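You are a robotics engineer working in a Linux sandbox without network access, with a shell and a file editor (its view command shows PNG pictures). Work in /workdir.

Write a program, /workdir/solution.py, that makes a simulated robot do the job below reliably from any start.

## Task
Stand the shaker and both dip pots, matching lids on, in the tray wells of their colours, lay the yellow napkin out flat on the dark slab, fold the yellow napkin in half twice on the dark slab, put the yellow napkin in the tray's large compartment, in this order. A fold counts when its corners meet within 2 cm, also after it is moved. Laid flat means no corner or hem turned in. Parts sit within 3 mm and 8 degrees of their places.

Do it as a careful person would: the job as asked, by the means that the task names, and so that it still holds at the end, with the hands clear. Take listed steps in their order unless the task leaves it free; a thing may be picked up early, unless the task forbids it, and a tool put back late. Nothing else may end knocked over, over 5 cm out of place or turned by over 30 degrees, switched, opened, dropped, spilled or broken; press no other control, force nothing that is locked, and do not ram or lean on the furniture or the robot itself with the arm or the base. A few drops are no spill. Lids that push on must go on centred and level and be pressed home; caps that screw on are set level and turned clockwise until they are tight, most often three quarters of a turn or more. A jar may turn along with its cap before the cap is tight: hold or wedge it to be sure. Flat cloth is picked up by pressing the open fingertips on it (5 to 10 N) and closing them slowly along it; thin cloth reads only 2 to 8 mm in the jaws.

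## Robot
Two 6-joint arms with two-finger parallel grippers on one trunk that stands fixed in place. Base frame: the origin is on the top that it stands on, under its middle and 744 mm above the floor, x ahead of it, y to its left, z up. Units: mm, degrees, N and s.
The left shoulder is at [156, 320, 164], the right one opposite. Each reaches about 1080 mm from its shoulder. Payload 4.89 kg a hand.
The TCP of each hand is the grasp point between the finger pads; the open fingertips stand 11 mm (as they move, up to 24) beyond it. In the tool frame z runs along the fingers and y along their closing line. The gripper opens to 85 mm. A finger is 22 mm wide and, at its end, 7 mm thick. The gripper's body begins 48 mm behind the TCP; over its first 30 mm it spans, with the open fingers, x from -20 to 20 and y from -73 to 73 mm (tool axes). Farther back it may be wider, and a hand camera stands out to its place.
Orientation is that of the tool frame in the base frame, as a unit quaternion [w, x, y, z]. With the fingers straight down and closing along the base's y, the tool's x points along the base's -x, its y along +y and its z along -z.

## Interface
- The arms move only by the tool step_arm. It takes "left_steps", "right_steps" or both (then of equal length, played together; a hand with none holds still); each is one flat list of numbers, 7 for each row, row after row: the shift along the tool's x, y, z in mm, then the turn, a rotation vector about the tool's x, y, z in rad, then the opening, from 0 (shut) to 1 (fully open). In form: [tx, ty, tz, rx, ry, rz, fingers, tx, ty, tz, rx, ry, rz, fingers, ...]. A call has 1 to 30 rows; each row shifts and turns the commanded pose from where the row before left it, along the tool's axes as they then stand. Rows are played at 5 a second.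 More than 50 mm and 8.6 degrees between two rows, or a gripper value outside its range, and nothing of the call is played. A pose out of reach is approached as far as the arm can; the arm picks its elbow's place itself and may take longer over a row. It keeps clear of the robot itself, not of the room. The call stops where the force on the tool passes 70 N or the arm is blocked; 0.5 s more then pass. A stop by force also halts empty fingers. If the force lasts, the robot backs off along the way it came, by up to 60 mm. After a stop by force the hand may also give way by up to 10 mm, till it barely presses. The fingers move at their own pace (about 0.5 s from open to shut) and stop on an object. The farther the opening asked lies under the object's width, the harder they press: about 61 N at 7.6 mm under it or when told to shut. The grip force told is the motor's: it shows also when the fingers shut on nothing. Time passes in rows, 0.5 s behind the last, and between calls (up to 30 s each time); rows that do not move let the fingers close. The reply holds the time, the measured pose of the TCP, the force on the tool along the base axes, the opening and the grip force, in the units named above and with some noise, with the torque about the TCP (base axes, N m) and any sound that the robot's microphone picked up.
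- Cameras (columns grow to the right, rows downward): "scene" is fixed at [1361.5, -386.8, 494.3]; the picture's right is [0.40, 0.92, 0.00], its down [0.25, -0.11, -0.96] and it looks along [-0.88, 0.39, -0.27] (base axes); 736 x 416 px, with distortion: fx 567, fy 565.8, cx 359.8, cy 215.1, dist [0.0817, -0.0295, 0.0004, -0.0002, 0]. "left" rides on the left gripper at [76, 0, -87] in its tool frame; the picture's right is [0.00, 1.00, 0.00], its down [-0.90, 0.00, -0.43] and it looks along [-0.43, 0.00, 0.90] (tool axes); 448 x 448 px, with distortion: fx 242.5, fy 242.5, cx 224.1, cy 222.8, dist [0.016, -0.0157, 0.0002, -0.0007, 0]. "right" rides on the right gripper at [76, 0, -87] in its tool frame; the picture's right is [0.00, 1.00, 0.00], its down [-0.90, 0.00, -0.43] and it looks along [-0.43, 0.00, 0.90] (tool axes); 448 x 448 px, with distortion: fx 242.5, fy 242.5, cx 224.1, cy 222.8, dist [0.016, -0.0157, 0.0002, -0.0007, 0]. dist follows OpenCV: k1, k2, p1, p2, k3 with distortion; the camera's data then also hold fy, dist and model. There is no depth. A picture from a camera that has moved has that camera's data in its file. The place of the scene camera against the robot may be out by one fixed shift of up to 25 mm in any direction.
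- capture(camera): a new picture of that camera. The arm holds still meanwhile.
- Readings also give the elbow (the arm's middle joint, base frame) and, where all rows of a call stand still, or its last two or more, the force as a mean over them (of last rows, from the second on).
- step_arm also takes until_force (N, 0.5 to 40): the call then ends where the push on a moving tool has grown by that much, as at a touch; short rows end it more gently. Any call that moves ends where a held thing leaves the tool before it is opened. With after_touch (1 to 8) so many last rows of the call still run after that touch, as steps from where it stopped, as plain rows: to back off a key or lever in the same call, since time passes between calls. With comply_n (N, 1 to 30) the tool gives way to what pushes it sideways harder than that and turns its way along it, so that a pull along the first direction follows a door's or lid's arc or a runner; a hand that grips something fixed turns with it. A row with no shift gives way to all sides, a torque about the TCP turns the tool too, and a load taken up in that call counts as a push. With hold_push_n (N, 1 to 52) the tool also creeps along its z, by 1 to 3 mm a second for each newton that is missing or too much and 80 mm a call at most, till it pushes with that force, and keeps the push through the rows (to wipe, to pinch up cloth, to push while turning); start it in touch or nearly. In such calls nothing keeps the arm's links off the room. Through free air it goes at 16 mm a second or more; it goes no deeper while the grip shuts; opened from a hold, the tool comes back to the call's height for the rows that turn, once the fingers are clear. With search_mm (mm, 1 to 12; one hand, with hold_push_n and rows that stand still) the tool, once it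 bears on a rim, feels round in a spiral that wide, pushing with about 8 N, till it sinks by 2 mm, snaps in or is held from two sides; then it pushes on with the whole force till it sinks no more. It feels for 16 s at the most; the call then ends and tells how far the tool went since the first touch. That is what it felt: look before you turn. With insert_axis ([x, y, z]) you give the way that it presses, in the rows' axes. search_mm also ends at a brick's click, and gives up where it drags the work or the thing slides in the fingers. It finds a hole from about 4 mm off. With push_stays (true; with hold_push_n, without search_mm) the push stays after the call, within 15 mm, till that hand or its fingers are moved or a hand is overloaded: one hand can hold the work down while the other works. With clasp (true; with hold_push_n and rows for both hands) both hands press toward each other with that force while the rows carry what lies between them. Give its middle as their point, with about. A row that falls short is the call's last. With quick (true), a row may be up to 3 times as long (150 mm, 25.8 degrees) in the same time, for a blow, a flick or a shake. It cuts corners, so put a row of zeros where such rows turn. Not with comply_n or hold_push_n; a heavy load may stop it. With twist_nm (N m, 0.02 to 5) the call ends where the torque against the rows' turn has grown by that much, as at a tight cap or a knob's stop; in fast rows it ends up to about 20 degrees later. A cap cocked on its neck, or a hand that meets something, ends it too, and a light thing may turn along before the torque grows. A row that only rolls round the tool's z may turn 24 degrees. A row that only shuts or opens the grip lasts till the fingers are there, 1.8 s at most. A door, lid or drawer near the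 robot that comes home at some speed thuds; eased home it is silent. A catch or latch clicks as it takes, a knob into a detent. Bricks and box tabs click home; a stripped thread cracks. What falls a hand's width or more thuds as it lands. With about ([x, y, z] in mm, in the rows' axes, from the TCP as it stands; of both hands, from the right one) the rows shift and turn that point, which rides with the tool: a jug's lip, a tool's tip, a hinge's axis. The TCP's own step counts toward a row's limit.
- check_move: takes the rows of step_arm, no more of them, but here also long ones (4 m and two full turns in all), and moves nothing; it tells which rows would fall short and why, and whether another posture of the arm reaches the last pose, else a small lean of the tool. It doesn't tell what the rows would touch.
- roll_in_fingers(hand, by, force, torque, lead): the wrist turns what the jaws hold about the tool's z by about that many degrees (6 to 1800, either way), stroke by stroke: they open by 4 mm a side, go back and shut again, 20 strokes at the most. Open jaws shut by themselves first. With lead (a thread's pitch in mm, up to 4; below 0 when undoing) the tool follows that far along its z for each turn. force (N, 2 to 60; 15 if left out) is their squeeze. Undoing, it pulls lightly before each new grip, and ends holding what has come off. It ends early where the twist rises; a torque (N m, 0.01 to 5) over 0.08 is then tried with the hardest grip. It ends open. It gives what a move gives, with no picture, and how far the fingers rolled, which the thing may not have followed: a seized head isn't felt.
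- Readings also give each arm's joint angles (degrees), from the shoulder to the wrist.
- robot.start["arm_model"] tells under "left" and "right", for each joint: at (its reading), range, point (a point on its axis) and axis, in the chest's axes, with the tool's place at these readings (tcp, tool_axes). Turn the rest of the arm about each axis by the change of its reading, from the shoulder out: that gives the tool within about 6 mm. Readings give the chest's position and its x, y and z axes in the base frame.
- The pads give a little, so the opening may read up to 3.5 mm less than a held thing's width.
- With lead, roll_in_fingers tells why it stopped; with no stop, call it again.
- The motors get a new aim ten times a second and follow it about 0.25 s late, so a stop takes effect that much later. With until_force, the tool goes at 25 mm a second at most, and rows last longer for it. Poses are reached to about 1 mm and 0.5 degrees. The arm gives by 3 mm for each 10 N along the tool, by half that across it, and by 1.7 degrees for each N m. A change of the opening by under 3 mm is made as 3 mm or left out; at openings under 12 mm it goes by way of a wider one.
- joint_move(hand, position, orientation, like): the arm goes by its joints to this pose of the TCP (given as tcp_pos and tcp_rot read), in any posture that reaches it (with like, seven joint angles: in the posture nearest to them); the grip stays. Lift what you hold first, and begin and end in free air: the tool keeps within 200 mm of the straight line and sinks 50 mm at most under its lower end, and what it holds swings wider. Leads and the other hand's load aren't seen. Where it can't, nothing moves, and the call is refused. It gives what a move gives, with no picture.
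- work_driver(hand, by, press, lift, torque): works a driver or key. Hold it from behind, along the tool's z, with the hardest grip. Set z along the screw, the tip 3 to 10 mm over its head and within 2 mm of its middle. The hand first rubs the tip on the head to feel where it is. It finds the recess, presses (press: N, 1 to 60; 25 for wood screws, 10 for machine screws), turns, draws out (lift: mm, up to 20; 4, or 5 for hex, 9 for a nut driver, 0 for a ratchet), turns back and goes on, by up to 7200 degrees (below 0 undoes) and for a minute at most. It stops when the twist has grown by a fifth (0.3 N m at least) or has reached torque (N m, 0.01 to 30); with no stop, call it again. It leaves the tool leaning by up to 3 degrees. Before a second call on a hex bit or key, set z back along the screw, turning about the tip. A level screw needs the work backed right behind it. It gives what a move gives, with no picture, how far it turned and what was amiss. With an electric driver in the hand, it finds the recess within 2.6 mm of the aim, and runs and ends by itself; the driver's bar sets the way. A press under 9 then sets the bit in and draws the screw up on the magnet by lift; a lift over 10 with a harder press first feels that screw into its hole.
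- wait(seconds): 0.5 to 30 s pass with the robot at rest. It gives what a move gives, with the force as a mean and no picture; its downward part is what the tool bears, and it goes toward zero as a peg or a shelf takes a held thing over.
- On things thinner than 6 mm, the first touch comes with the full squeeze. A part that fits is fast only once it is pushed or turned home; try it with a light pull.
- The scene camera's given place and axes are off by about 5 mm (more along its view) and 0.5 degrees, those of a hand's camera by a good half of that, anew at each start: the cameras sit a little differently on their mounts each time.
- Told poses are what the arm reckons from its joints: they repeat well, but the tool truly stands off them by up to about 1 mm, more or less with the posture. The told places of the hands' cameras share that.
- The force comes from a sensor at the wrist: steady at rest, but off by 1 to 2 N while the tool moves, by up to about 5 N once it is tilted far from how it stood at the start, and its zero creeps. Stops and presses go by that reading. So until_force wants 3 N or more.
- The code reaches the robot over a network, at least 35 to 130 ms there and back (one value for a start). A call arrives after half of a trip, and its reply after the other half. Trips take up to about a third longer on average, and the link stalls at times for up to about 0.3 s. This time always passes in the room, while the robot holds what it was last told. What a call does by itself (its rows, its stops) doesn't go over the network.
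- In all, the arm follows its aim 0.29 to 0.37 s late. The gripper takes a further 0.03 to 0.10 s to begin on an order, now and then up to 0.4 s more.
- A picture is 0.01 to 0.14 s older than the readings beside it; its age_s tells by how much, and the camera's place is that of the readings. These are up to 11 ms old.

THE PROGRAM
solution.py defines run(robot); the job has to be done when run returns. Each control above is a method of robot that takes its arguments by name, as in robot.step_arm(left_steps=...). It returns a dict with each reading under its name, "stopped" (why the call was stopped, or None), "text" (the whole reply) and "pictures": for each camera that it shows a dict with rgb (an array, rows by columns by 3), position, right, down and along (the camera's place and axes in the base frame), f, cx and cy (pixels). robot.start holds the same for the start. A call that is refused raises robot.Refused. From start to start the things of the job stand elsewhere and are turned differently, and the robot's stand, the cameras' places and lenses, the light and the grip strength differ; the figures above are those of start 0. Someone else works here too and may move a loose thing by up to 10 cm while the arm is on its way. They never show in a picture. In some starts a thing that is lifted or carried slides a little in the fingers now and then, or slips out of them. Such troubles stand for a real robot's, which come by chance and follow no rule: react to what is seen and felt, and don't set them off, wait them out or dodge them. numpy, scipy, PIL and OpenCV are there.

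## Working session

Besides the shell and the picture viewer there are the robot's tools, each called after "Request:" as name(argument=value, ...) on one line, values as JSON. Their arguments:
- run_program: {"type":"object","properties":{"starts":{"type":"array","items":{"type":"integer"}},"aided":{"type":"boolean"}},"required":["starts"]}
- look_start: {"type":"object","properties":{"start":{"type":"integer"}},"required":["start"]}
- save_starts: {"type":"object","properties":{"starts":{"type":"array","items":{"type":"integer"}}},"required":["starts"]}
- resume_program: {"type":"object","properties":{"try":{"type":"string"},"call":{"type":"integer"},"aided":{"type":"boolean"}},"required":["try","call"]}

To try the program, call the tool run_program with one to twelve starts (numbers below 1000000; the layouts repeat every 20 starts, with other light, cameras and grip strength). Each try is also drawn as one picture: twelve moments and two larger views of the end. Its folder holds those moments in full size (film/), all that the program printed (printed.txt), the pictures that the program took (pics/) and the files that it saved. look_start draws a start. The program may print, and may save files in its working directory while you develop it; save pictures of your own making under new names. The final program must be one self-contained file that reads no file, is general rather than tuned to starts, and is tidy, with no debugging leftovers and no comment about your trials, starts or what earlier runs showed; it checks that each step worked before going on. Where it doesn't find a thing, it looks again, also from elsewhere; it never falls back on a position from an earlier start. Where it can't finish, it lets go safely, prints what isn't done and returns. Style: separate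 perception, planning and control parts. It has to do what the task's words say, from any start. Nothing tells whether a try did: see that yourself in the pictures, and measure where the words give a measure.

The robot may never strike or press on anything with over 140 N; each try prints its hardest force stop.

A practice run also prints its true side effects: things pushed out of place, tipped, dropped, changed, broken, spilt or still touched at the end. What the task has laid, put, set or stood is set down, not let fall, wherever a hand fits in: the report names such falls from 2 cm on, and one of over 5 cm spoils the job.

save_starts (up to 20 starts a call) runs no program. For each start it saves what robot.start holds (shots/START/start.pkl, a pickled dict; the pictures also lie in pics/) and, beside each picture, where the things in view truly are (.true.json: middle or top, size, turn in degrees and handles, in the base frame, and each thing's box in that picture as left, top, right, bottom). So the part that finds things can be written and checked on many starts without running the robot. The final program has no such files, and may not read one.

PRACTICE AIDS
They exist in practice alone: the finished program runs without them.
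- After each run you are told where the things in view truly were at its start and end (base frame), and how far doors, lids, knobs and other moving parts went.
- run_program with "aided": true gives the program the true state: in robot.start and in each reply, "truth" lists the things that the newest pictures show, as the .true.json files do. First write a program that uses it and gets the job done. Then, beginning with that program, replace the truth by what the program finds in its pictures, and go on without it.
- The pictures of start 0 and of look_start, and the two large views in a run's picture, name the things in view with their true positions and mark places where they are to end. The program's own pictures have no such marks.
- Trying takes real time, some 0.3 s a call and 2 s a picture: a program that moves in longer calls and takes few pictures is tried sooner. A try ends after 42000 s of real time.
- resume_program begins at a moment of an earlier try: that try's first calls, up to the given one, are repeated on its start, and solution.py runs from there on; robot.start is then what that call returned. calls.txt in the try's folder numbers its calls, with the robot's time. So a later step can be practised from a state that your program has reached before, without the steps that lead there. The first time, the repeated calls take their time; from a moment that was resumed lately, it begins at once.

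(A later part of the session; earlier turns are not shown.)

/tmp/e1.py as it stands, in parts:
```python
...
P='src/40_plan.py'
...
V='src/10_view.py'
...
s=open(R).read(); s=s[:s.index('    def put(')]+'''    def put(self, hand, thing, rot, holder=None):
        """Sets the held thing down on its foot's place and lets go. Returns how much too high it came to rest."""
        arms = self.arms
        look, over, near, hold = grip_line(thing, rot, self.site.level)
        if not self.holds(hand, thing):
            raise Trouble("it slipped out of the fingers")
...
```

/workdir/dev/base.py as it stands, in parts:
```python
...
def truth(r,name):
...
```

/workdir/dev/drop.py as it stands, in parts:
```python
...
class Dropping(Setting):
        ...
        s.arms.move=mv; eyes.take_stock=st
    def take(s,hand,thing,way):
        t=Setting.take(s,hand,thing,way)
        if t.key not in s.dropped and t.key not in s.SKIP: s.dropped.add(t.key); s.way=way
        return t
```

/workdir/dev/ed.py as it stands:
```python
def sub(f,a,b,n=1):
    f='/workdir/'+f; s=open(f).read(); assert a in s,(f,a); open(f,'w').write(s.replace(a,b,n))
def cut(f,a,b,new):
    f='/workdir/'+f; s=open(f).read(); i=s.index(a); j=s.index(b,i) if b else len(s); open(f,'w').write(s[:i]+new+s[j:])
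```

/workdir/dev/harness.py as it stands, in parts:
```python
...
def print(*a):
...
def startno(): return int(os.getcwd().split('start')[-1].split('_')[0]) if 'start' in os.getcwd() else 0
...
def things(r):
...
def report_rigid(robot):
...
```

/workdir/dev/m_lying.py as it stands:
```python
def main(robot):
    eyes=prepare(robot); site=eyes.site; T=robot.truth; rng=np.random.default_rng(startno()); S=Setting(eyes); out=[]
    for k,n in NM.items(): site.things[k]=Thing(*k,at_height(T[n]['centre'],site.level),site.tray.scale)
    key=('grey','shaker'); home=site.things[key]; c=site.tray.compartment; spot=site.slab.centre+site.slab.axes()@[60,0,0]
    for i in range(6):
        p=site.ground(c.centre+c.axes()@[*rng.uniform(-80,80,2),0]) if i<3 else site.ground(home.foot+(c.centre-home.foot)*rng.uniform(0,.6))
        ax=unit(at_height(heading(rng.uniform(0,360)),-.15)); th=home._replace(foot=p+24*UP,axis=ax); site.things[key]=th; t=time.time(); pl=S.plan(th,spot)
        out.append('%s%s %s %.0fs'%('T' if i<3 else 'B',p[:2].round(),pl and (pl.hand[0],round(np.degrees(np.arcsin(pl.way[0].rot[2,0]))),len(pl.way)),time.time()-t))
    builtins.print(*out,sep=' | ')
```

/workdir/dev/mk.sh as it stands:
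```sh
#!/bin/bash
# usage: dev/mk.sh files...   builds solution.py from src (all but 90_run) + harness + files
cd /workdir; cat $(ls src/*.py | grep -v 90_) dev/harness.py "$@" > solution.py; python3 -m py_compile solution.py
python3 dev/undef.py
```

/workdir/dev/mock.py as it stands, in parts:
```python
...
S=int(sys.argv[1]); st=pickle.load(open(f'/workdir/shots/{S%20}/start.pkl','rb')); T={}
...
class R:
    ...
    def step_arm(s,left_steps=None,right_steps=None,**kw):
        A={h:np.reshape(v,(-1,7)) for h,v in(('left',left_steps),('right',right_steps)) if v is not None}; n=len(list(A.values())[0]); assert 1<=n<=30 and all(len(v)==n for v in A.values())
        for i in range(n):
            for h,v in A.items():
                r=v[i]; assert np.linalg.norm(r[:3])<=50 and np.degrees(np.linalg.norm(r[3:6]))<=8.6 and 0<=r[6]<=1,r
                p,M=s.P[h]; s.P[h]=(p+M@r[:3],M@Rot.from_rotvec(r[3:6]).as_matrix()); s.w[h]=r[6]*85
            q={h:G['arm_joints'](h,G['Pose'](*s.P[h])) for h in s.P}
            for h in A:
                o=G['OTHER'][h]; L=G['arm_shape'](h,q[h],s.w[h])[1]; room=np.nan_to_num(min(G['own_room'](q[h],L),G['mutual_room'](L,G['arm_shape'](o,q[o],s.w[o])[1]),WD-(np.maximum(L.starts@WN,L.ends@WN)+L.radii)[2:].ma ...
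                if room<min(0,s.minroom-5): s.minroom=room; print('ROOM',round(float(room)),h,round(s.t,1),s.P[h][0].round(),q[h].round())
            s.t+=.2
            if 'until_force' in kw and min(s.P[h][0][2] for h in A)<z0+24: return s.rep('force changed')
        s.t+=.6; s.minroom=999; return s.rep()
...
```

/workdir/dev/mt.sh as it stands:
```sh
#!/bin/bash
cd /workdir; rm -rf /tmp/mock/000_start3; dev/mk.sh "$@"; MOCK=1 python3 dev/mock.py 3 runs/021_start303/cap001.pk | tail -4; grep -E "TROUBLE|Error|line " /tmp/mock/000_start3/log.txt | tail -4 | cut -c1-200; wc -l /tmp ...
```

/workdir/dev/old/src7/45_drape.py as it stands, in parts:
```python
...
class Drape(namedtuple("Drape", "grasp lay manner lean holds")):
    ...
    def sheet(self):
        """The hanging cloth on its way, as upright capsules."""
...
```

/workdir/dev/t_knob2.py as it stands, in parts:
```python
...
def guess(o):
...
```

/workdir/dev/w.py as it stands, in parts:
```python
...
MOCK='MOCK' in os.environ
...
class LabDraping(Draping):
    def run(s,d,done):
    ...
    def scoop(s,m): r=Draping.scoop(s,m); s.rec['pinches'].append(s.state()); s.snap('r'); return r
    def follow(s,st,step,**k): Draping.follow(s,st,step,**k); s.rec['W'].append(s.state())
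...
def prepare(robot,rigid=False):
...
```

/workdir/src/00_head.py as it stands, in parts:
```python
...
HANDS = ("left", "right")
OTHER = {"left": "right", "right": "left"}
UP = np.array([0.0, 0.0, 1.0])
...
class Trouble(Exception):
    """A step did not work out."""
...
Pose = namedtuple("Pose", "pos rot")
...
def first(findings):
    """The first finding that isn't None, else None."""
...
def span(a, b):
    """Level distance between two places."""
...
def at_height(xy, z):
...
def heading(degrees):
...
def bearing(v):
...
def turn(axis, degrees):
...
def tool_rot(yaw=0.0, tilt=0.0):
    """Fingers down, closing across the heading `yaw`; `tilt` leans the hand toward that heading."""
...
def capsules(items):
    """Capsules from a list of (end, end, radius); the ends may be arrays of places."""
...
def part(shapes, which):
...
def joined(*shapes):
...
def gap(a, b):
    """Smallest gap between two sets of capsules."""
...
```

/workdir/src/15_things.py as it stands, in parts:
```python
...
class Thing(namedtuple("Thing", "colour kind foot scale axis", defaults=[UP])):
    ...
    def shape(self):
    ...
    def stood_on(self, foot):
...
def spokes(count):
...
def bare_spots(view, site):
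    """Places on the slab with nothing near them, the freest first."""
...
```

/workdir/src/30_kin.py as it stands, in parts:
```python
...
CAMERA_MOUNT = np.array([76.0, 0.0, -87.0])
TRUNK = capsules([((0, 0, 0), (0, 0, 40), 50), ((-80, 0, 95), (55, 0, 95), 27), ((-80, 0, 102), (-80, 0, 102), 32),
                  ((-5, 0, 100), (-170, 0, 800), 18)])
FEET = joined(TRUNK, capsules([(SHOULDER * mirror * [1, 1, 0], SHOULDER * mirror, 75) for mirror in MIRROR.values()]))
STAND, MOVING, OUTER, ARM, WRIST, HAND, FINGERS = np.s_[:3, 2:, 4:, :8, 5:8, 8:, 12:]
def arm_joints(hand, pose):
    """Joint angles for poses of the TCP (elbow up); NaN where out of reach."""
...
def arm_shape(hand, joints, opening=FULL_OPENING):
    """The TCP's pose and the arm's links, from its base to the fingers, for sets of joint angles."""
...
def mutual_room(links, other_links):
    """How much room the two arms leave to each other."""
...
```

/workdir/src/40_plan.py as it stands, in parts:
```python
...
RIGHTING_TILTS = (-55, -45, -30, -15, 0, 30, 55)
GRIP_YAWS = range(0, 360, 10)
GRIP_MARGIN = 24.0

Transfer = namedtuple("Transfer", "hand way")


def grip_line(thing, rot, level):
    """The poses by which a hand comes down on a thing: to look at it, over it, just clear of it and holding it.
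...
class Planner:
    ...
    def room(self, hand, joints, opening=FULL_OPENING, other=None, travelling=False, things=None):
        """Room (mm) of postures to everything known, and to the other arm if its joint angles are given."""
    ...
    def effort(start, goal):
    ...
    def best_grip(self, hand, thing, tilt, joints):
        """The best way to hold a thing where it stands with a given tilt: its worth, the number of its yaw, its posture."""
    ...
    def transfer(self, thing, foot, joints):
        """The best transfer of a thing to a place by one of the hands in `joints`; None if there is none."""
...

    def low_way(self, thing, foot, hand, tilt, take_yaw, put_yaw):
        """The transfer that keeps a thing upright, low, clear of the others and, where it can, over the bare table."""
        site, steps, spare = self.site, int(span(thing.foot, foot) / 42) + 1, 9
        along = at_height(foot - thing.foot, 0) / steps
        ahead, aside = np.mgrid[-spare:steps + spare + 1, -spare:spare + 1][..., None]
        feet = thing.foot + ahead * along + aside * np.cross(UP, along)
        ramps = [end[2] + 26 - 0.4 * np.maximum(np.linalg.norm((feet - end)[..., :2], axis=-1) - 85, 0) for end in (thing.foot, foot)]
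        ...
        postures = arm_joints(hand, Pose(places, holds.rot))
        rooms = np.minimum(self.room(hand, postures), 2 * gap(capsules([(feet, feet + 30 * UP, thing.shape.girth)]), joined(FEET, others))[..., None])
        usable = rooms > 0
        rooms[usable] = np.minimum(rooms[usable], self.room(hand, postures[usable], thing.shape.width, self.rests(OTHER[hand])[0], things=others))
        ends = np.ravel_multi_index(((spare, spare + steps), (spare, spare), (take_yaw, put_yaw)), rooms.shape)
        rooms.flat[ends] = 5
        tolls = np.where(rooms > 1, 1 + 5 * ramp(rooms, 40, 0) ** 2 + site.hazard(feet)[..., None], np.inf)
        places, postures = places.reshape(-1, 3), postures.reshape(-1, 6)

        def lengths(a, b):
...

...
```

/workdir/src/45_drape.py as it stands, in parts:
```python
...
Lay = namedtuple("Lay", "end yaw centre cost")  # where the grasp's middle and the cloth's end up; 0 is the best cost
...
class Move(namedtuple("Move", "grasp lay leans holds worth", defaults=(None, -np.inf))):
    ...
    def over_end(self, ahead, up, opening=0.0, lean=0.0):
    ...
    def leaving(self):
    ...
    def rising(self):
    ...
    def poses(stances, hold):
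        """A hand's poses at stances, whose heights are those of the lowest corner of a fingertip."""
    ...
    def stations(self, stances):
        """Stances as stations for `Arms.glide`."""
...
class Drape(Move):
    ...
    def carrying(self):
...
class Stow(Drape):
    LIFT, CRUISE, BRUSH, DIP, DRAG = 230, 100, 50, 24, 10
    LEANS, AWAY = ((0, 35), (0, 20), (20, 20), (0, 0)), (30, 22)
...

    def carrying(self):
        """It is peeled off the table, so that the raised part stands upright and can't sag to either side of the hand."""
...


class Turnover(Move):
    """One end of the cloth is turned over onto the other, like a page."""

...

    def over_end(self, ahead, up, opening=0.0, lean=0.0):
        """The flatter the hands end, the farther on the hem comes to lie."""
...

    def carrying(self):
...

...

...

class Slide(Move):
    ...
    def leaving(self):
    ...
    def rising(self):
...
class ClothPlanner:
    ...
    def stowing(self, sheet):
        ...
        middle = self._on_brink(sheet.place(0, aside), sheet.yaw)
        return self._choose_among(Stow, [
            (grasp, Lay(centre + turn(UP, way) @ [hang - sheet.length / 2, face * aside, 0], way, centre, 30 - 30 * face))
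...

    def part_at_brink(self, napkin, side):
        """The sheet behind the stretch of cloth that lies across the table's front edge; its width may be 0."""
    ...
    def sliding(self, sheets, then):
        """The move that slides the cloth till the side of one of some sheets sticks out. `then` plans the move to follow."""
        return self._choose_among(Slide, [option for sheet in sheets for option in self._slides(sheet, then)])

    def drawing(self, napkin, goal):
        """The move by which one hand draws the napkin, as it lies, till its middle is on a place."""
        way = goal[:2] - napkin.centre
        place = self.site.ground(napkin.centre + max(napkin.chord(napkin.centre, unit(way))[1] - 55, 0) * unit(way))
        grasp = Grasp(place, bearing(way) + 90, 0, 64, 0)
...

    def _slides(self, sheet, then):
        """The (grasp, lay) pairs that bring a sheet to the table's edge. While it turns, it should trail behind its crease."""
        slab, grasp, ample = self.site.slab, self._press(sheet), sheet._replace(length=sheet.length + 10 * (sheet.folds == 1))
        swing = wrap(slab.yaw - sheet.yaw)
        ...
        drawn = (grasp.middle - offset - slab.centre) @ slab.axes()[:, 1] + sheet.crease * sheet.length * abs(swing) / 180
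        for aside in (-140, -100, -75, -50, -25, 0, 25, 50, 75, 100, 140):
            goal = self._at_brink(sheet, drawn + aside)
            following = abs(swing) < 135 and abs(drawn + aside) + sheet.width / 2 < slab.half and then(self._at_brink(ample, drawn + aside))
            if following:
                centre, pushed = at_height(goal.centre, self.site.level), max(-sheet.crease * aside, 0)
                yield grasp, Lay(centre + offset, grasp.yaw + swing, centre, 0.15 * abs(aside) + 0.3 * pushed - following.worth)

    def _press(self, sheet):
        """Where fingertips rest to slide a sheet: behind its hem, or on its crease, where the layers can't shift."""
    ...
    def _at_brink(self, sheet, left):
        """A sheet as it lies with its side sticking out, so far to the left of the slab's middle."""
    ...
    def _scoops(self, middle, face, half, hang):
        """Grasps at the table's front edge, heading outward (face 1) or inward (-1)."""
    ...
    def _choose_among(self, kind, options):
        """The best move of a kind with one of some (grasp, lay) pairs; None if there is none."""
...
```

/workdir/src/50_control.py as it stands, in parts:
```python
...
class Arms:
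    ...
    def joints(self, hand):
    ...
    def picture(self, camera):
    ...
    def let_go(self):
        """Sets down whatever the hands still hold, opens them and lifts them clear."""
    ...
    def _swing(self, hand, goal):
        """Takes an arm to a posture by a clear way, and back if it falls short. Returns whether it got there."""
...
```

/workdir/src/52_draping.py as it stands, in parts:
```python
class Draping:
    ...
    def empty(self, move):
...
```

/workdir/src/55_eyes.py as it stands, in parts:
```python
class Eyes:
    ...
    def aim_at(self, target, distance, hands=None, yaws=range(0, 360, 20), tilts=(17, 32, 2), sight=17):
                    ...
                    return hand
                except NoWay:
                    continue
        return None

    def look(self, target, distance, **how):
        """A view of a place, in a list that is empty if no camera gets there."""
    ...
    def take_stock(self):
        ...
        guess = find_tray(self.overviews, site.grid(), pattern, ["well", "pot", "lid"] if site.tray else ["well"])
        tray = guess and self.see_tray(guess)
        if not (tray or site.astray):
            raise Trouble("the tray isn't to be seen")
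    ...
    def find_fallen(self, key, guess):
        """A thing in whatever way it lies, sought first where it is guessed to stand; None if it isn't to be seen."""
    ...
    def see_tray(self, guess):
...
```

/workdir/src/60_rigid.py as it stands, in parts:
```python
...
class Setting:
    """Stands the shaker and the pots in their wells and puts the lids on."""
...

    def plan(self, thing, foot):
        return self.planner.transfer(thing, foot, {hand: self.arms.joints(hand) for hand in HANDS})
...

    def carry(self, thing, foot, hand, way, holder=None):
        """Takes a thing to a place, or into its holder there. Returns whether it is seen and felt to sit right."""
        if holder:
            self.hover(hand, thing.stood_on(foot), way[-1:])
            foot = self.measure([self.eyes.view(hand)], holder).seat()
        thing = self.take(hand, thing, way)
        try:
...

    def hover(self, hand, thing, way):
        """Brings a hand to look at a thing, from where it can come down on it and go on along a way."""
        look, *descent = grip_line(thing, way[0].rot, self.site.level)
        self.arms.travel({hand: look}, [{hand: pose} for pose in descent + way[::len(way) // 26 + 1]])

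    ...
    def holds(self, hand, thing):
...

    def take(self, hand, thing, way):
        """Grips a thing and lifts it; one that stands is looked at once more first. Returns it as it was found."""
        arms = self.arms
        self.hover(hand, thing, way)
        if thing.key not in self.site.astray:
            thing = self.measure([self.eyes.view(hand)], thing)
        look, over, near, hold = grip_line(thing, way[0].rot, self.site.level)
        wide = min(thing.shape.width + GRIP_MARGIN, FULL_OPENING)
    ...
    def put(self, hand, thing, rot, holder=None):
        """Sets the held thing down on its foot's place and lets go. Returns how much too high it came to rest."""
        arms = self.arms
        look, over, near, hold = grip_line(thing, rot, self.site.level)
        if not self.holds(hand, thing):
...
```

View /workdir/runs/040_start2674/film.png

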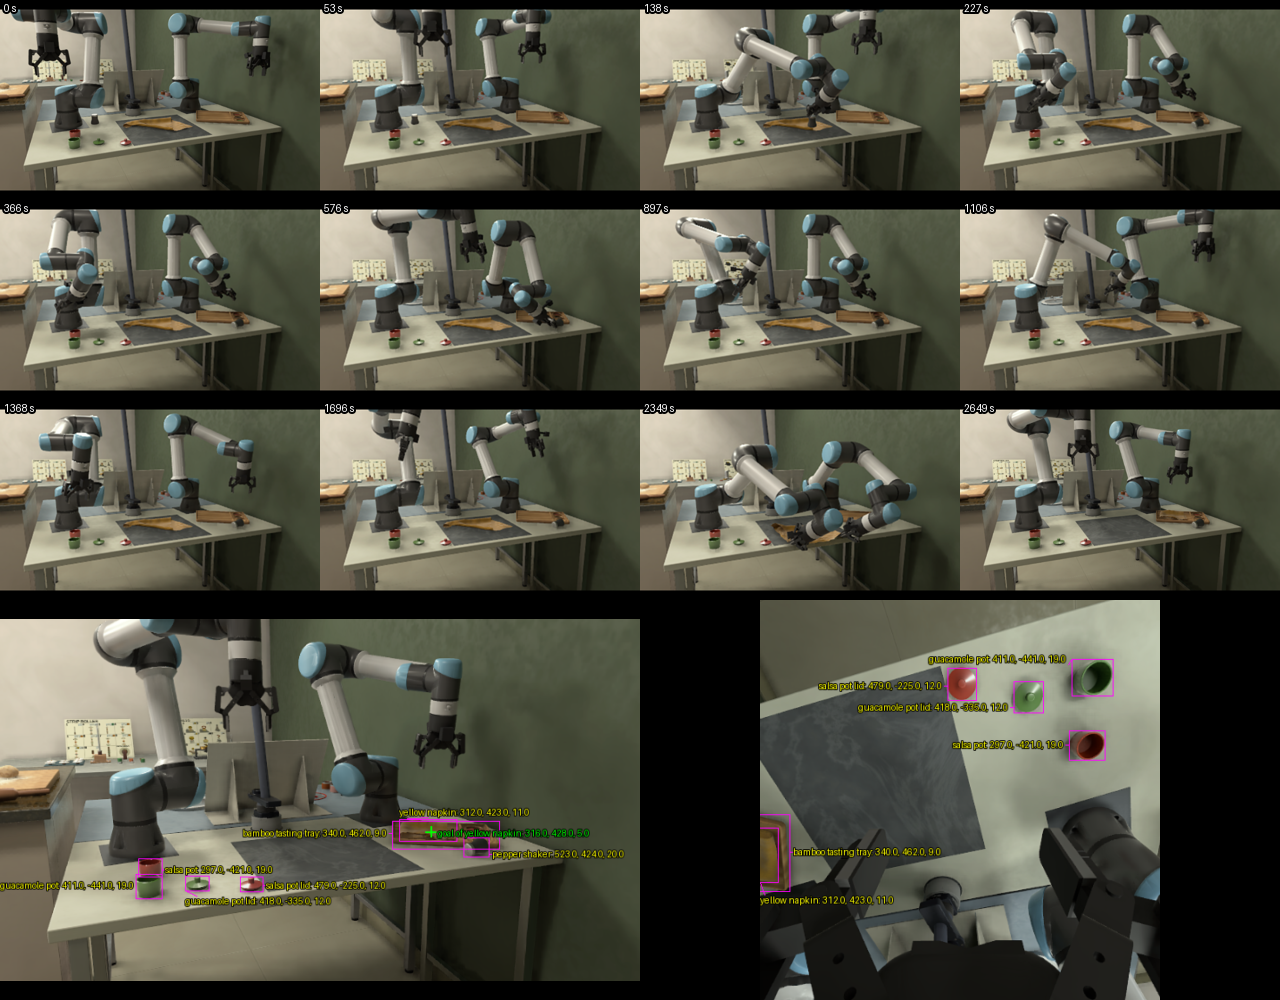

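```bash
cd /workdir; cp -r src dev/old/src15; python3 - <<'E'
import sys; sys.path.insert(0,'dev')
from ed import *
f='src/40_plan.py'
sub(f,'''GRIP_YAWS = range''','''TURNING_TILTS = (-90, 90, -75, 75, -110, 110)
GRIP_YAWS = range''')
sub(f,'''Transfer = namedtuple("Transfer", "hand way")
''','''Transfer = namedtuple("Transfer", "hand way")
Turning = namedtuple("Turning", "hand take_rot put_rot laid")
''')
sub(f,'''        rooms = np.minimum(self.room(hand, postures), 2 * gap(capsules([(feet, feet + 30 * UP, thing.shape.girth)]), joined(FEET, others))[..., None])
''','''        arm_rooms, bodies = self.room(hand, postures), capsules([(feet, feet + 30 * UP, thing.shape.girth)])
        rooms = np.minimum(arm_rooms, 2 * gap(bodies, joined(FEET, others))[..., None])
''')
sub(f,'rooms.flat[ends] = 5\n','rooms.flat[ends] = 5 * (arm_rooms.flat[ends] > -8)\n')
sub(f,'''    def low_way(self''','''    def turning(self, thing, spot, joints):
        """How a hand lays a fallen thing on a spot, turned so that it can be stood up there; None if none can."""
        for axis in spokes(8)[[0, 1, -1, 2, -2]]:
            laid = thing._replace(foot=spot + thing.shape.girth * UP - thing.shape.height / 2 * axis, axis=axis)
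            for tilt, hand in itertools.product(TURNING_TILTS, joints) if self.transfer(laid, spot, joints) else ():
                worths, yaws, _ = zip(*(self.best_grip(hand, state, tilt, joints[hand]) for state in (thing, laid)))
                if np.isfinite(sum(worths)):
                    return Turning(hand, *(tool_rot(GRIP_YAWS[yaw], tilt) for yaw in yaws), laid)
        return None

    def low_way(self''')
f='src/60_rigid.py'
cut(f,'    def plan(self, thing, foot):','    def carry(self','''    def joints(self):
        return {hand: self.arms.joints(hand) for hand in HANDS}

    def plan(self, thing, foot):
        return self.planner.transfer(thing, foot, self.joints())

    def pass_over(self, thing, goal):
        """Stands a thing on a bare part of the slab, where it can be gripped anew, or else lays it there the right way round."""
        spots = [spot for view in self.eyes.look(self.site.slab.centre, 480) for spot in bare_spots(view, self.site)]
        for spot in spots:
            plan = self.plan(thing, spot)
            if plan and self.plan(thing.stood_on(spot), goal):
                self.carry(thing, spot, *plan)
                return
        turning = first(self.planner.turning(thing, spot, self.joints()) for spot in spots if thing.axis[2] < 0.9)
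        if turning is None:
            raise Trouble("no arm reaches both the %s %s and its place" % thing.key)
        self.turn_round(thing, *turning)

    def turn_round(self, thing, hand, take_rot, put_rot, laid):
        self.take(hand, thing, take_rot)
        self.hover(hand, laid, put_rot)
        self.put(hand, laid, put_rot)
        self.site.things[thing.key] = self.eyes.find_fallen(thing.key, laid) or laid

''')
sub(f,'''            except NoWay:
                continue
''','''            except NoWay:
                self.arms.let_go()
''')
sub(f,'self.hover(hand, thing.stood_on(foot), way[-1:])','self.hover(hand, thing.stood_on(foot), way[-1].rot)')
sub(f,'self.take(hand, thing, way)','self.take(hand, thing, way[0].rot, way)')
sub(f,'def hover(self, hand, thing, way):','def hover(self, hand, thing, rot, way=()):')
sub(f,'look, *descent = grip_line(thing, way[0].rot, self.site.level)','look, *descent = grip_line(thing, rot, self.site.level)')
sub(f,'for pose in descent + way[::len(way) // 26 + 1]]','for pose in (*descent, *way[::len(way) // 26 + 1])]')
sub(f,'def take(self, hand, thing, way):','def take(self, hand, thing, rot, way=()):')
sub(f,'self.hover(hand, thing, way)','self.hover(hand, thing, rot, way)')
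sub(f,'look, over, near, hold = grip_line(thing, way[0].rot, self.site.level)','look, over, near, hold = grip_line(thing, rot, self.site.level)')
sub('dev/drop.py','''def take(s,hand,thing,way):
        t=Setting.take(s,hand,thing,way)
        if t.key''','''def take(s,hand,thing,rot,way=()):
        t=Setting.take(s,hand,thing,rot,way)
        if not way: print('put TURN',hand,round(np.degrees(np.arctan2(rot[2,0],-rot[2,2]))))
        if t.key''')
sub('src/55_eyes.py','''        tray = guess and self.see_tray(guess)
''','''        likely = guess and (not site.tray or span(guess.compartment.centre, site.tray.compartment.centre) < 160)
        tray = self.see_tray(guess) if likely else None
''')
f='src/45_drape.py'
sub(f,'''        """The move that slides the cloth till the side of one of some sheets sticks out. `then` plans the move to follow."""
        return self._choose_among(Slide, [option for sheet in sheets for option in self._slides(sheet, then)])
''','''        """The move that slides the cloth till the side of one of some sheets sticks out.

        `then` plans the move to follow, which should have some reach to spare.
        """
        return first(self._choose_among(Slide, [option for sheet in sheets for option in self._slides(sheet, then, spare)])
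                     for spare in (14, 0))
''')
sub(f,'def _slides(self, sheet, then):','def _slides(self, sheet, then, spare):')
sub(f,'sheet.length + 10 * (sheet.folds == 1))','sheet.length + spare)')
sub('dev/m_lying.py',"pl=S.plan(th,spot)","pl=S.plan(th,spot); tu=None if pl else S.planner.turning(th,spot,S.joints())")
sub('dev/m_lying.py',"len(pl.way)),time","len(pl.way)) or tu and ('TURN',tu.hand[0],round(bearing(tu.laid.axis))),time")
E
dev/mk.sh dev/w.py dev/drop.py dev/m_lying.py; for s in 0 1 2 3 4 5 6 7; do MOCK=1 python3 dev/mock.py $s | grep -v "mock done" | tr -d "'" & (( s % 2 )) && wait; done; wait; cat dev/td.sh; cat dev/t_drape.py
```

```text
T[233. 504.] (TURN, l, 0) 4s | T[322. 590.] (TURN, l, 0) 4s | T[310. 569.] (TURN, l, 0) 4s | B[ 189. -234.] (TURN, l, 0) 4s | B[225.  -1.] (TURN, l, 0) 4s | B[243. 113.] (TURN, l, 0) 4s
T[297. 495.] (TURN, l, 0) 5s | T[427. 472.] (l, -55, 14) 2s | T[339. 435.] (TURN, r, 0) 4s | B[150. 293.] (TURN, l, 0) 6s | B[-86.  61.] None 17s | B[-79.  68.] None 17s
T[327. 452.] (l, -55, 13) 2s | T[279. 425.] (l, -55, 9) 3s | T[366. 440.] (TURN, l, 0) 4s | B[127.  78.] None 14s | B[  43. -129.] (TURN, l, 0) 4s | B[129.  83.] (r, -55, 24) 2s
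T[307. 388.] (TURN, l, 0) 8s | T[382. 351.] (TURN, l, 0) 4s | T[367. 365.] (l, -55, 8) 2s | B[ 318. -272.] None 14s | B[334. -93.] (r, -55, 15) 2s | B[337. -62.] (r, -55, 19) 2s
T[432. 561.] (TURN, l, 0) 4s | T[354. 447.] (TURN, l, 0) 4s | T[469. 516.] (l, -45, 13) 3s | B[280.  36.] (r, -55, 17) 2s | B[272.   8.] (TURN, l, 0) 4s | B[306. 137.] (r, -55, 17) 2s
T[440. 526.] (TURN, l, 0) 3s | T[535. 414.] (TURN, l, 0) 3s | T[541. 433.] (TURN, l, -45) 8s | B[448. 178.] (TURN, l, 0) 4s | B[ 417. -151.] (r, -55, 16) 2s | B[447. 168.] (r, -55, 6) 2s
T[382. 416.] (TURN, l, 0) 3s | T[355. 519.] (TURN, r, 0) 5s | T[403. 414.] (l, -55, 9) 2s | B[ 447. -330.] (r, -45, 16) 3s | B[414.  33.] (r, -55, 9) 2s | B[408.  98.] (r, -55, 16) 2s
T[250. 381.] (TURN, r, 0) 8s | T[342. 312.] (r, -55, 11) 3s | T[257. 281.] (r, -55, 10) 3s | B[ 411. -215.] (r, -55, 6) 2s | B[ 427. -305.] (r, -55, 7) 2s | B[ 413. -226.] (l, -55, 17) 2s
cd /workdir/dev; (python3 t_drape.py 'range(10)' > /tmp/a 2>&1 & python3 t_drape.py 'range(10,20)' > /tmp/b 2>&1; wait); cat /tmp/a /tmp/b | sed 's/@0//g; s/Tu180/Tu/'
from t_plan import *
def fin(site):
    site.brink=233.
    for k in N.values(): site.things[k]=in_place(site.tray,k)
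def f(d,site):
    if not d: return '-'
    return '%d%s%s'%(round(wrap(d.lay.yaw-site.slab.yaw)),{30:'~~',40:'~'}.get(abs(d.grasp.lean),''),''.join('' if not h.tilt and len(d.holds)>1 else k[0]+str(abs(h.tilt)//15) for k,h in d.holds.items()))+('' if d.leans==d.LEANS[0] else '^%d'%d.LEANS.index(d.leans))
H=lambda y:at_height(heading(y),0)
def rect(c,yaw,d,w):
    C=[c[:2]+turn(UP,yaw)[:2,:2]@[a*d/2,b*w/2] for a,b in((1,-1),(1,1),(-1,1),(-1,-1),(1,-1))]
    return Napkin(np.vstack([np.linspace(p,q,int(span(p,q)),endpoint=False) for p,q in zip(C,C[1:])]))
class E: pass
def kite(T):
    import json
    r=json.loads(open('/workdir/runs/033_start1200/rec.jsonl').readline()); O=np.array(r['outline']); O=np.stack([O,(O+np.roll(O,-1,0))/2],1).reshape(-1,2); A=np.array(r['C1'])[:,:2]; B=np.array(T['yellow napkin']['own_corners'])[:,:2]
    return Napkin((O-A[1])@turn(UP,bearing(B[3]-B[1])-bearing(A[3]-A[1]))[:2,:2].T+B[1])
if __name__=='__main__':
  for s in eval(sys.argv[1]):
    site,st,T=true_site(s); fin(site); e=E(); e.arms=None; e.site=site; e.planner=Planner(site); F=Folding(e); sl=site.slab; t0=time.time(); o=[]
    nap=kite(T)
    for i in range(11):
        t1=time.time(); m=first(F.moves(nap)); o+=[type(m).__name__[:2]+(f(m,site).replace('-180','180') if not isinstance(m,Slide) else '')+('' if not m or isinstance(m,(Stow,Turnover)) else '@%d'%round((m.lay.centre-sl.centre)@sl.axes()[:,1]))+('(%ds)'%(time.time()-t1) if time.time()-t1>8 else '')]
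        if not m or isinstance(m,Stow): break
        F.note(m); F.stage+=type(m) not in(Slide,Spread)
        if isinstance(m,Slide) and not F.stage and not m.grasp.half: nap=Napkin(nap.outline+m.lay.centre[:2]-nap.centre); continue
        nap=rect(m.lay.centre,sl.yaw+90*(F.stage==2 and isinstance(m,Turnover)),(320,320,320,165)[F.stage],(320,320,165,165)[F.stage])
    print(s,*o,'%.0fs'%(time.time()-t0),flush=True)
```

```bash
cd /workdir; cat dev/t_plan.py | head -20; sed -i 's/LIFT, CRUISE, BRUSH, DIP, DRAG = 230, 100, 50, 24, 10/LIFT, CRUISE, BRUSH, DIP, DRAG = 230, 100, 110, 28, 14/' src/45_drape.py; time bash dev/td.sh
```

```text
import sys,time; sys.path.insert(0,'dev'); from data import *; from lay import layout
G=src(); globals().update(G)
N={'pepper shaker':('grey','shaker'),'salsa pot':('red','pot'),'guacamole pot':('green','pot'),'salsa pot lid':('red','lid'),'guacamole pot lid':('green','lid')}
def true_site(s):
    T,st=layout(s); sl=T.get('dark slab',{'top':[282,66,-5],'yaw':-95}); S=np.array(sl['top'],float); site=Site(); site.level=S[2]; site.slab=Square(S,sl['yaw']+90,210); n=site.slab.axes()[:,1]; site.wall=(n,n@S+636)
    tr=T['bamboo tasting tray']; sc=tr['size'][1]/322; A=turn(UP,tr['yaw']); site.tray=tray_from_wells(*[at_height(tr['centre'],S[2])+A@[k*74.5,114.4,0]*sc for k in(-1,1)],-90)
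    for n,k in N.items(): site.things[k]=Thing(*k,at_height(T[n]['centre'],S[2]),sc)
    g=site.grid(); m=np.uint8(~site.on_tray(g)&(site.free_room(g)>0)); cv2.fillConvexPoly(m,cv2.convexHull(np.int32((np.array(T['yellow napkin']['own_corners'])-g[0,0])[:,1::-1]/2.5)),0); site.bare=2.5*ndimage.distance_transform_edt(m); site.brink=233.
    return site,st,T
if __name__=='__main__':
  ims=[]
  for s in eval(sys.argv[1]):
    site,st,T=true_site(s); pl=Planner(site); J={h:np.delete(st[h+'_joint angles'],2) for h in HANDS}; o=[]; t0=time.time(); im=np.repeat(np.uint8(255-90*(site.bare==0)-60*((site.grid()-site.slab.centre)@site.slab.axes()[:,0]>233))[...,None],3,2)
    def f(p):
        if not p: return 'NONE'
        cv2.polylines(im,[np.int32((stack(p.way).pos-site.grid()[0,0])[:,1::-1]/2.5)],False,{'grey':(0,0,0),'red':(255,0,0),'green':(0,160,0)}[k[0]],2)
        return '%s%d:%d'%(p.hand[0],round(np.degrees(np.arccos(min(1,-p.way[0].rot[2,2])))),len(p.way))
    for k in N.values():
        th=site.things[k]; goal=(site.things[k[0],'pot'] if k[1]=='lid' else site.tray.wells[k[0]]).seat(); p=pl.transfer(th,goal,J)
        sp=site.slab.centre+site.slab.axes()@[120,-120,0]
0 Sp90r2 Sl(28s) Fl90l2^1@40 Sl@40 Tur2l1^4 Sl@-52(8s) Tu180r0 Sl@-66 St-27l0 47s
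1 Sp-80l1r2@-28 Sl@-28 Fl5l2 Sl Tul2^1 Sl@-91 Tu180r1l1 Sl@-6 St12l0^2 20s
2 Sp90r2 Sl Fl85l2r1@-28 Sl@-28 Tul1^2 Sl@-95 Tu180r1l1^1 Sl@-109 Sl@-109 Sl@-109 Sl@-109 19s
3 Sp100r1l1 Sl Fl0l2@-28 Sl@-28 Tul1 Sl@-119 Tu180l2 Sl@-109 St83l0^1 13s
4 Sp100r1l1 Sl Fl85l2r1@-28 Sl@-28 Tul1^1 Sl@-120 Tu180l2 Sl@-109 St-22l0^2 13s
5 Sp110r1l1 Sl Fl-85^2@28 Sl@28 Tul1^3 Sl@-88 Tu180l2^1 Sl@-103 St175l1^3 16s
6 Sp90r1l2 Sl Fl-85^1 Sl Tul1^2 Sl@-92 Tu180r1l1^1 Sl@-106 St-84l0 11s
7 Sp90l2r1 Sl Fl90^1 Sl Tur2 Sl@116 Tu180r2 Sl@106 St175~r2^3 13s
8 Sl Sp90r2 Sl Fl5l2@-28 Sl@-28 Tur1l2 Sl@-119 Tu180r1l1 Sl@-109 St-104l0 13s
9 Sp90r2 Sl Fl90l2r1 Sl Tul1^1 Sl@-92 Tu180l2 Sl@-81 St-96l1^2 12s
10 Sp90r1l1 Sl Fl85l2r1 Sl Tul1 Sl@-91 Tu180l2^1 Sl@-106 St79~l2^1 14s
11 Sp90r2 Sl Fl0l2@-28 Sl@-28 Tul1^1 Sl@-120 Tu180l2 Sl@-109 St-1l0^2 11s
12 Sp90l2 Sl Fl-85l1^1@-28 Sl@-28 Tul2^1 Sl@-119 Tu180r1l1^2 Sl@-109 St34l1^2 13s
13 Sp90r2 Sl Fl0l2@-28 Sl@-28 Tur1l1 Sl@-119 Tu180r1l2 Sl@-109 St82l0^1 11s
14 Sp100r1l1 Sl Fl-90^1@28 Sl@28 Tul1^1 Sl@-64 Tu180r1l1^1 Sl@-78 St151r0^3 12s
15 Sp100l2 Sl Fl-85l1r2 Sl Tur1 Sl@92 Tu180r2 Sl@106 St-162l2^3 13s
16 Sp90r1l1^2 Sl Fl-5l1r1@-28 Sl@-28 Tur2^3 Sl@64 Tu180r1 Sl@78 St94r1^1 18s
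17 Sp90r2 Sl Fl-85 Sl@-25 Tul2 Sl@-116 Tu180r1l1^1 Sl@-31 St20l0^2 14s
18 Sp90r1l1 Sl Fl85l1^1 Sl Tul1 Sl@-91 Tu180l2 Sl@-106 St-83l1^2 13s
19 Sp90r2 Sl Fl90l1@-28 Sl@-28 Tur1^1 Sl@63 Tu180r1l1^3 Sl@78 St103l0^1 12s
real	2m57.662s
user	5m7.131s
sys	0m0.499s
```

```bash
cd /workdir; python3 - <<'E'
import sys; sys.path.insert(0,'dev')
from ed import *
f='src/45_drape.py'
sub(f,'''class Turnover(Move):''','''class TightStow(Stow):
    BRUSH, DIP, DRAG = 50, 24, 10


class Turnover(Move):''')
cut(f,'        return self._choose_among(Stow, [','    def part_at_brink','''        options = [(grasp, Lay(centre + turn(UP, way) @ [hang - sheet.length / 2, face * aside, 0], way, centre, 30 - 30 * face))
                   for face in (1, -1) for grasp in self._scoops(middle, face, 0, hang) for way in yaw + np.arange(0, 360, 90)]
        return first(self._choose_among(kind, options) for kind in (Stow, TightStow))

''')
cut(f,'''        for aside in (-140, -100''','    def _press(self','''        for aside in (-140, -100, -75, -50, -25, 0, 25, 50, 75, 100, 140):
            goal, on_slab = self._at_brink(sheet, drawn + aside), abs(drawn + aside) + sheet.width / 2 < slab.half
            following = abs(swing) < 135 and on_slab and then(self._at_brink(ample, drawn + aside))
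            if following and then(goal):
                centre, pushed = at_height(goal.centre, self.site.level), max(-sheet.crease * aside, 0)
                yield grasp, Lay(centre + offset, grasp.yaw + swing, centre, 0.15 * abs(aside) + 0.3 * pushed - following.worth)

''')
E
cat > dev/e48.py <<'E'
class VA(TightStow): pass
class VB(Stow): pass
class VC(Stow): BRUSH,DIP,DRAG=80,24,10
class VE(Stow):
    def laying(s):
        L=Stow.laying(s); return [np.add(L[0],[0,0,20,0,0,0,0]),*L[2:]]
class VF(Stow): BRUSH,DIP,DRAG=125,45,14
class D48(LabDraping):
    def watch(s,m):
        a=s.arms; P=a.planner; (h,hold),=m.holds.items(); o=OTHER[h]; work=arm_joints(h,m.poses([*m.carrying()[-1:],*m.laying(),*m.leaving(),*m.rising()],hold)); L=arm_shape(h,work)[1]; end=arm_shape(h,work[-4])[1]
        for tilt,dist in itertools.product((47,-12,60,-25,70),(400,500,600)):
            rots=np.array([tool_rot(y,tilt) for y in range(0,360,15)]); lens=m.lay.centre-dist*rots@turn([0,1,0],-17)@UP; Q=arm_joints(o,Pose(lens-rots@CAMERA_MOUNT,rots)); ok=P.room(o,Q,travelling=True)>5
            for q,l in sorted(zip(Q[ok],lens[ok]),key=lambda x:P.effort(x[0],a.joints(o))):
                own=arm_shape(o,q)[1]; ray=capsules([(l,m.lay.centre-at_height(50*heading(m.lay.yaw),0),25)])
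                if mutual_room(L,own).min()>30 and gap(ray,end)>0 and gap(ray,part(own,ARM))>0 and gap(ray,TRUNK)>0 and gap(own,capsules([(p[:3],p[:3]-100*UP,110) for p in np.array([m.carrying()[-1],*m.laying()])]))>0 and a._swing(o,q): return o
        return h
    def carry(s,m):
        if type(m) is not Stow: return LabDraping.carry(s,m)
        if not s.scoop(m): return False
        a=s.arms; s.follow(m.stations(m.carrying()),30); cam=s.watch(m); V=[VA,VB,VC,VE,VF]; hang=m.grasp.hang; k=startno(); out=[]
        for i in range(20):
            v=V[(i+k)%5](*m); lay=v.stations(v.laying()); s.follow(v.stations(v.carrying()[-1:]),30); s.follow(lay[:1]*4+lay,v.PACE); a.picture(cam)
            t=a.robot.truth['yellow napkin']; n=type(v).__name__[1]; print('tag',a.robot.npic,'lab',n,t['lies_open']); out.append('%s%d'%(n,100*t['lies_open']+.5))
            if s.empty(m): break
            if i<19: peel=(.95,1.2)[(i+1)//5%2]; s.follow(v.stations([v.over_end(-peel*25,25,lean=v.leans[0]),v.over_end(-peel*hang,hang,lean=v.leans[0]),v.over_end(-hang,hang+100,lean=v.leans[0])]),30)
        print('LAB',cam in m.holds,*out); return True
class F48(LabFolding):
    LOOKS=13
    def after(s,was,st,nap):
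        if s.n>s.LOOKS or s.draping.rec.get('kind') in('Stow','TightStow') and s.draping.rec.get('held'): raise Stop
def main(robot):
    eyes=prepare(robot); k=startno()//20%12
    if not MOCK:
        del eyes.THINGS; Dropping.SKIP=[('green','pot'),('red','pot'),('red','lid'),('green','lid')][:4-k%2]; Dropping.TRIES=6; Dropping.ON_TRAY=.9
        print('left',Dropping(eyes).run()); report_rigid(robot)
    F=F48(eyes,D48)
    try: print('left',F.run())
    except Stop: pass
E
dev/mt.sh dev/w.py dev/drop.py dev/e48.py; grep "LAB\|Trouble" /tmp/mock/000_start3/log.txt
```

```text
mock done 3 375
14 /tmp/mock/000_start3/rec.jsonl
```

```bash
cd /workdir; python3 - <<'E'
import json
print([ (r.get('kind'),r['tag'],r['judged']) for r in map(json.loads,open('/tmp/mock/000_start3/rec.jsonl'))])
E
grep -v "^  #\|^tag\|^>" /tmp/mock/000_start3/log.txt | head
```

```text
[(None, 's', 0), ('Spread', 's', 0), ('Slide', 'sl', 0), ('Flatten', 'sh', 0), ('Slide', 'sl', 0), ('Slide', 'sl', 0), ('Flatten', 'sh', 0), ('Slide', 'sl', 0), ('Slide', 'sl', 0), ('Flatten', 'sh', 0), ('Slide', 'sl', 0), ('Slide', 'sl', 0), ('Flatten', 'sh', 0), ('Slide', 'sl', 0)]
real 26
```

```bash
cd /workdir; grep "^>" /tmp/mock/000_start3/log.txt | head -5; python3 - <<'E'
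import json
print([ (r.get('kind'),r.get('held'),r.get('pinches')) for r in map(json.loads,open('/tmp/mock/000_start3/rec.jsonl'))][:5])
E
```

```text
> s open 0.44 top 26 D [80] vis [321, 277, 337, 179] [27, 178, 4, 0] 210
> s open 0.44 top 26 D [80] vis [279, 320, 280, 320] [0, 0, 0, 0] 299
> sl open 0.44 top 26 D [80] vis [280, 320, 279, 320] [0, 0, 0, 0] 299
> sh open 0.44 top 26 D [80] vis [320, 319, 319, 319] [0, 0, 0, 0] 320
> sl open 0.44 top 26 D [80] vis [280, 319, 279, 319] [0, 0, 0, 0] 299
[(None, None, None), ('Spread', True, [[['l', 2.0, 2.0, 30.0], ['r', 2.0, 2.0, 30.0]]]), ('Slide', True, []), ('Flatten', False, [[['l', 85.0, 85.0, 0.0], ['r', 85.0, 85.0, 0.0]]]), ('Slide', True, [])]
```

```bash
cd /workdir; sed -i "s/if 'until_force' in kw and min/if kw.get('until_force',10)!=10 and min/" dev/mock.py; dev/mt.sh dev/w.py dev/drop.py dev/e48.py; grep "LAB\|Trouble" /tmp/mock/000_start3/log.txt
```

```text
mock done 3 603
10 /tmp/mock/000_start3/rec.jsonl
LAB False E44 F44 A44 B44 C44 E44 F44 A44 B44 C44 E44 F44 A44 B44 C44 E44 F44 A44 B44 C44
```

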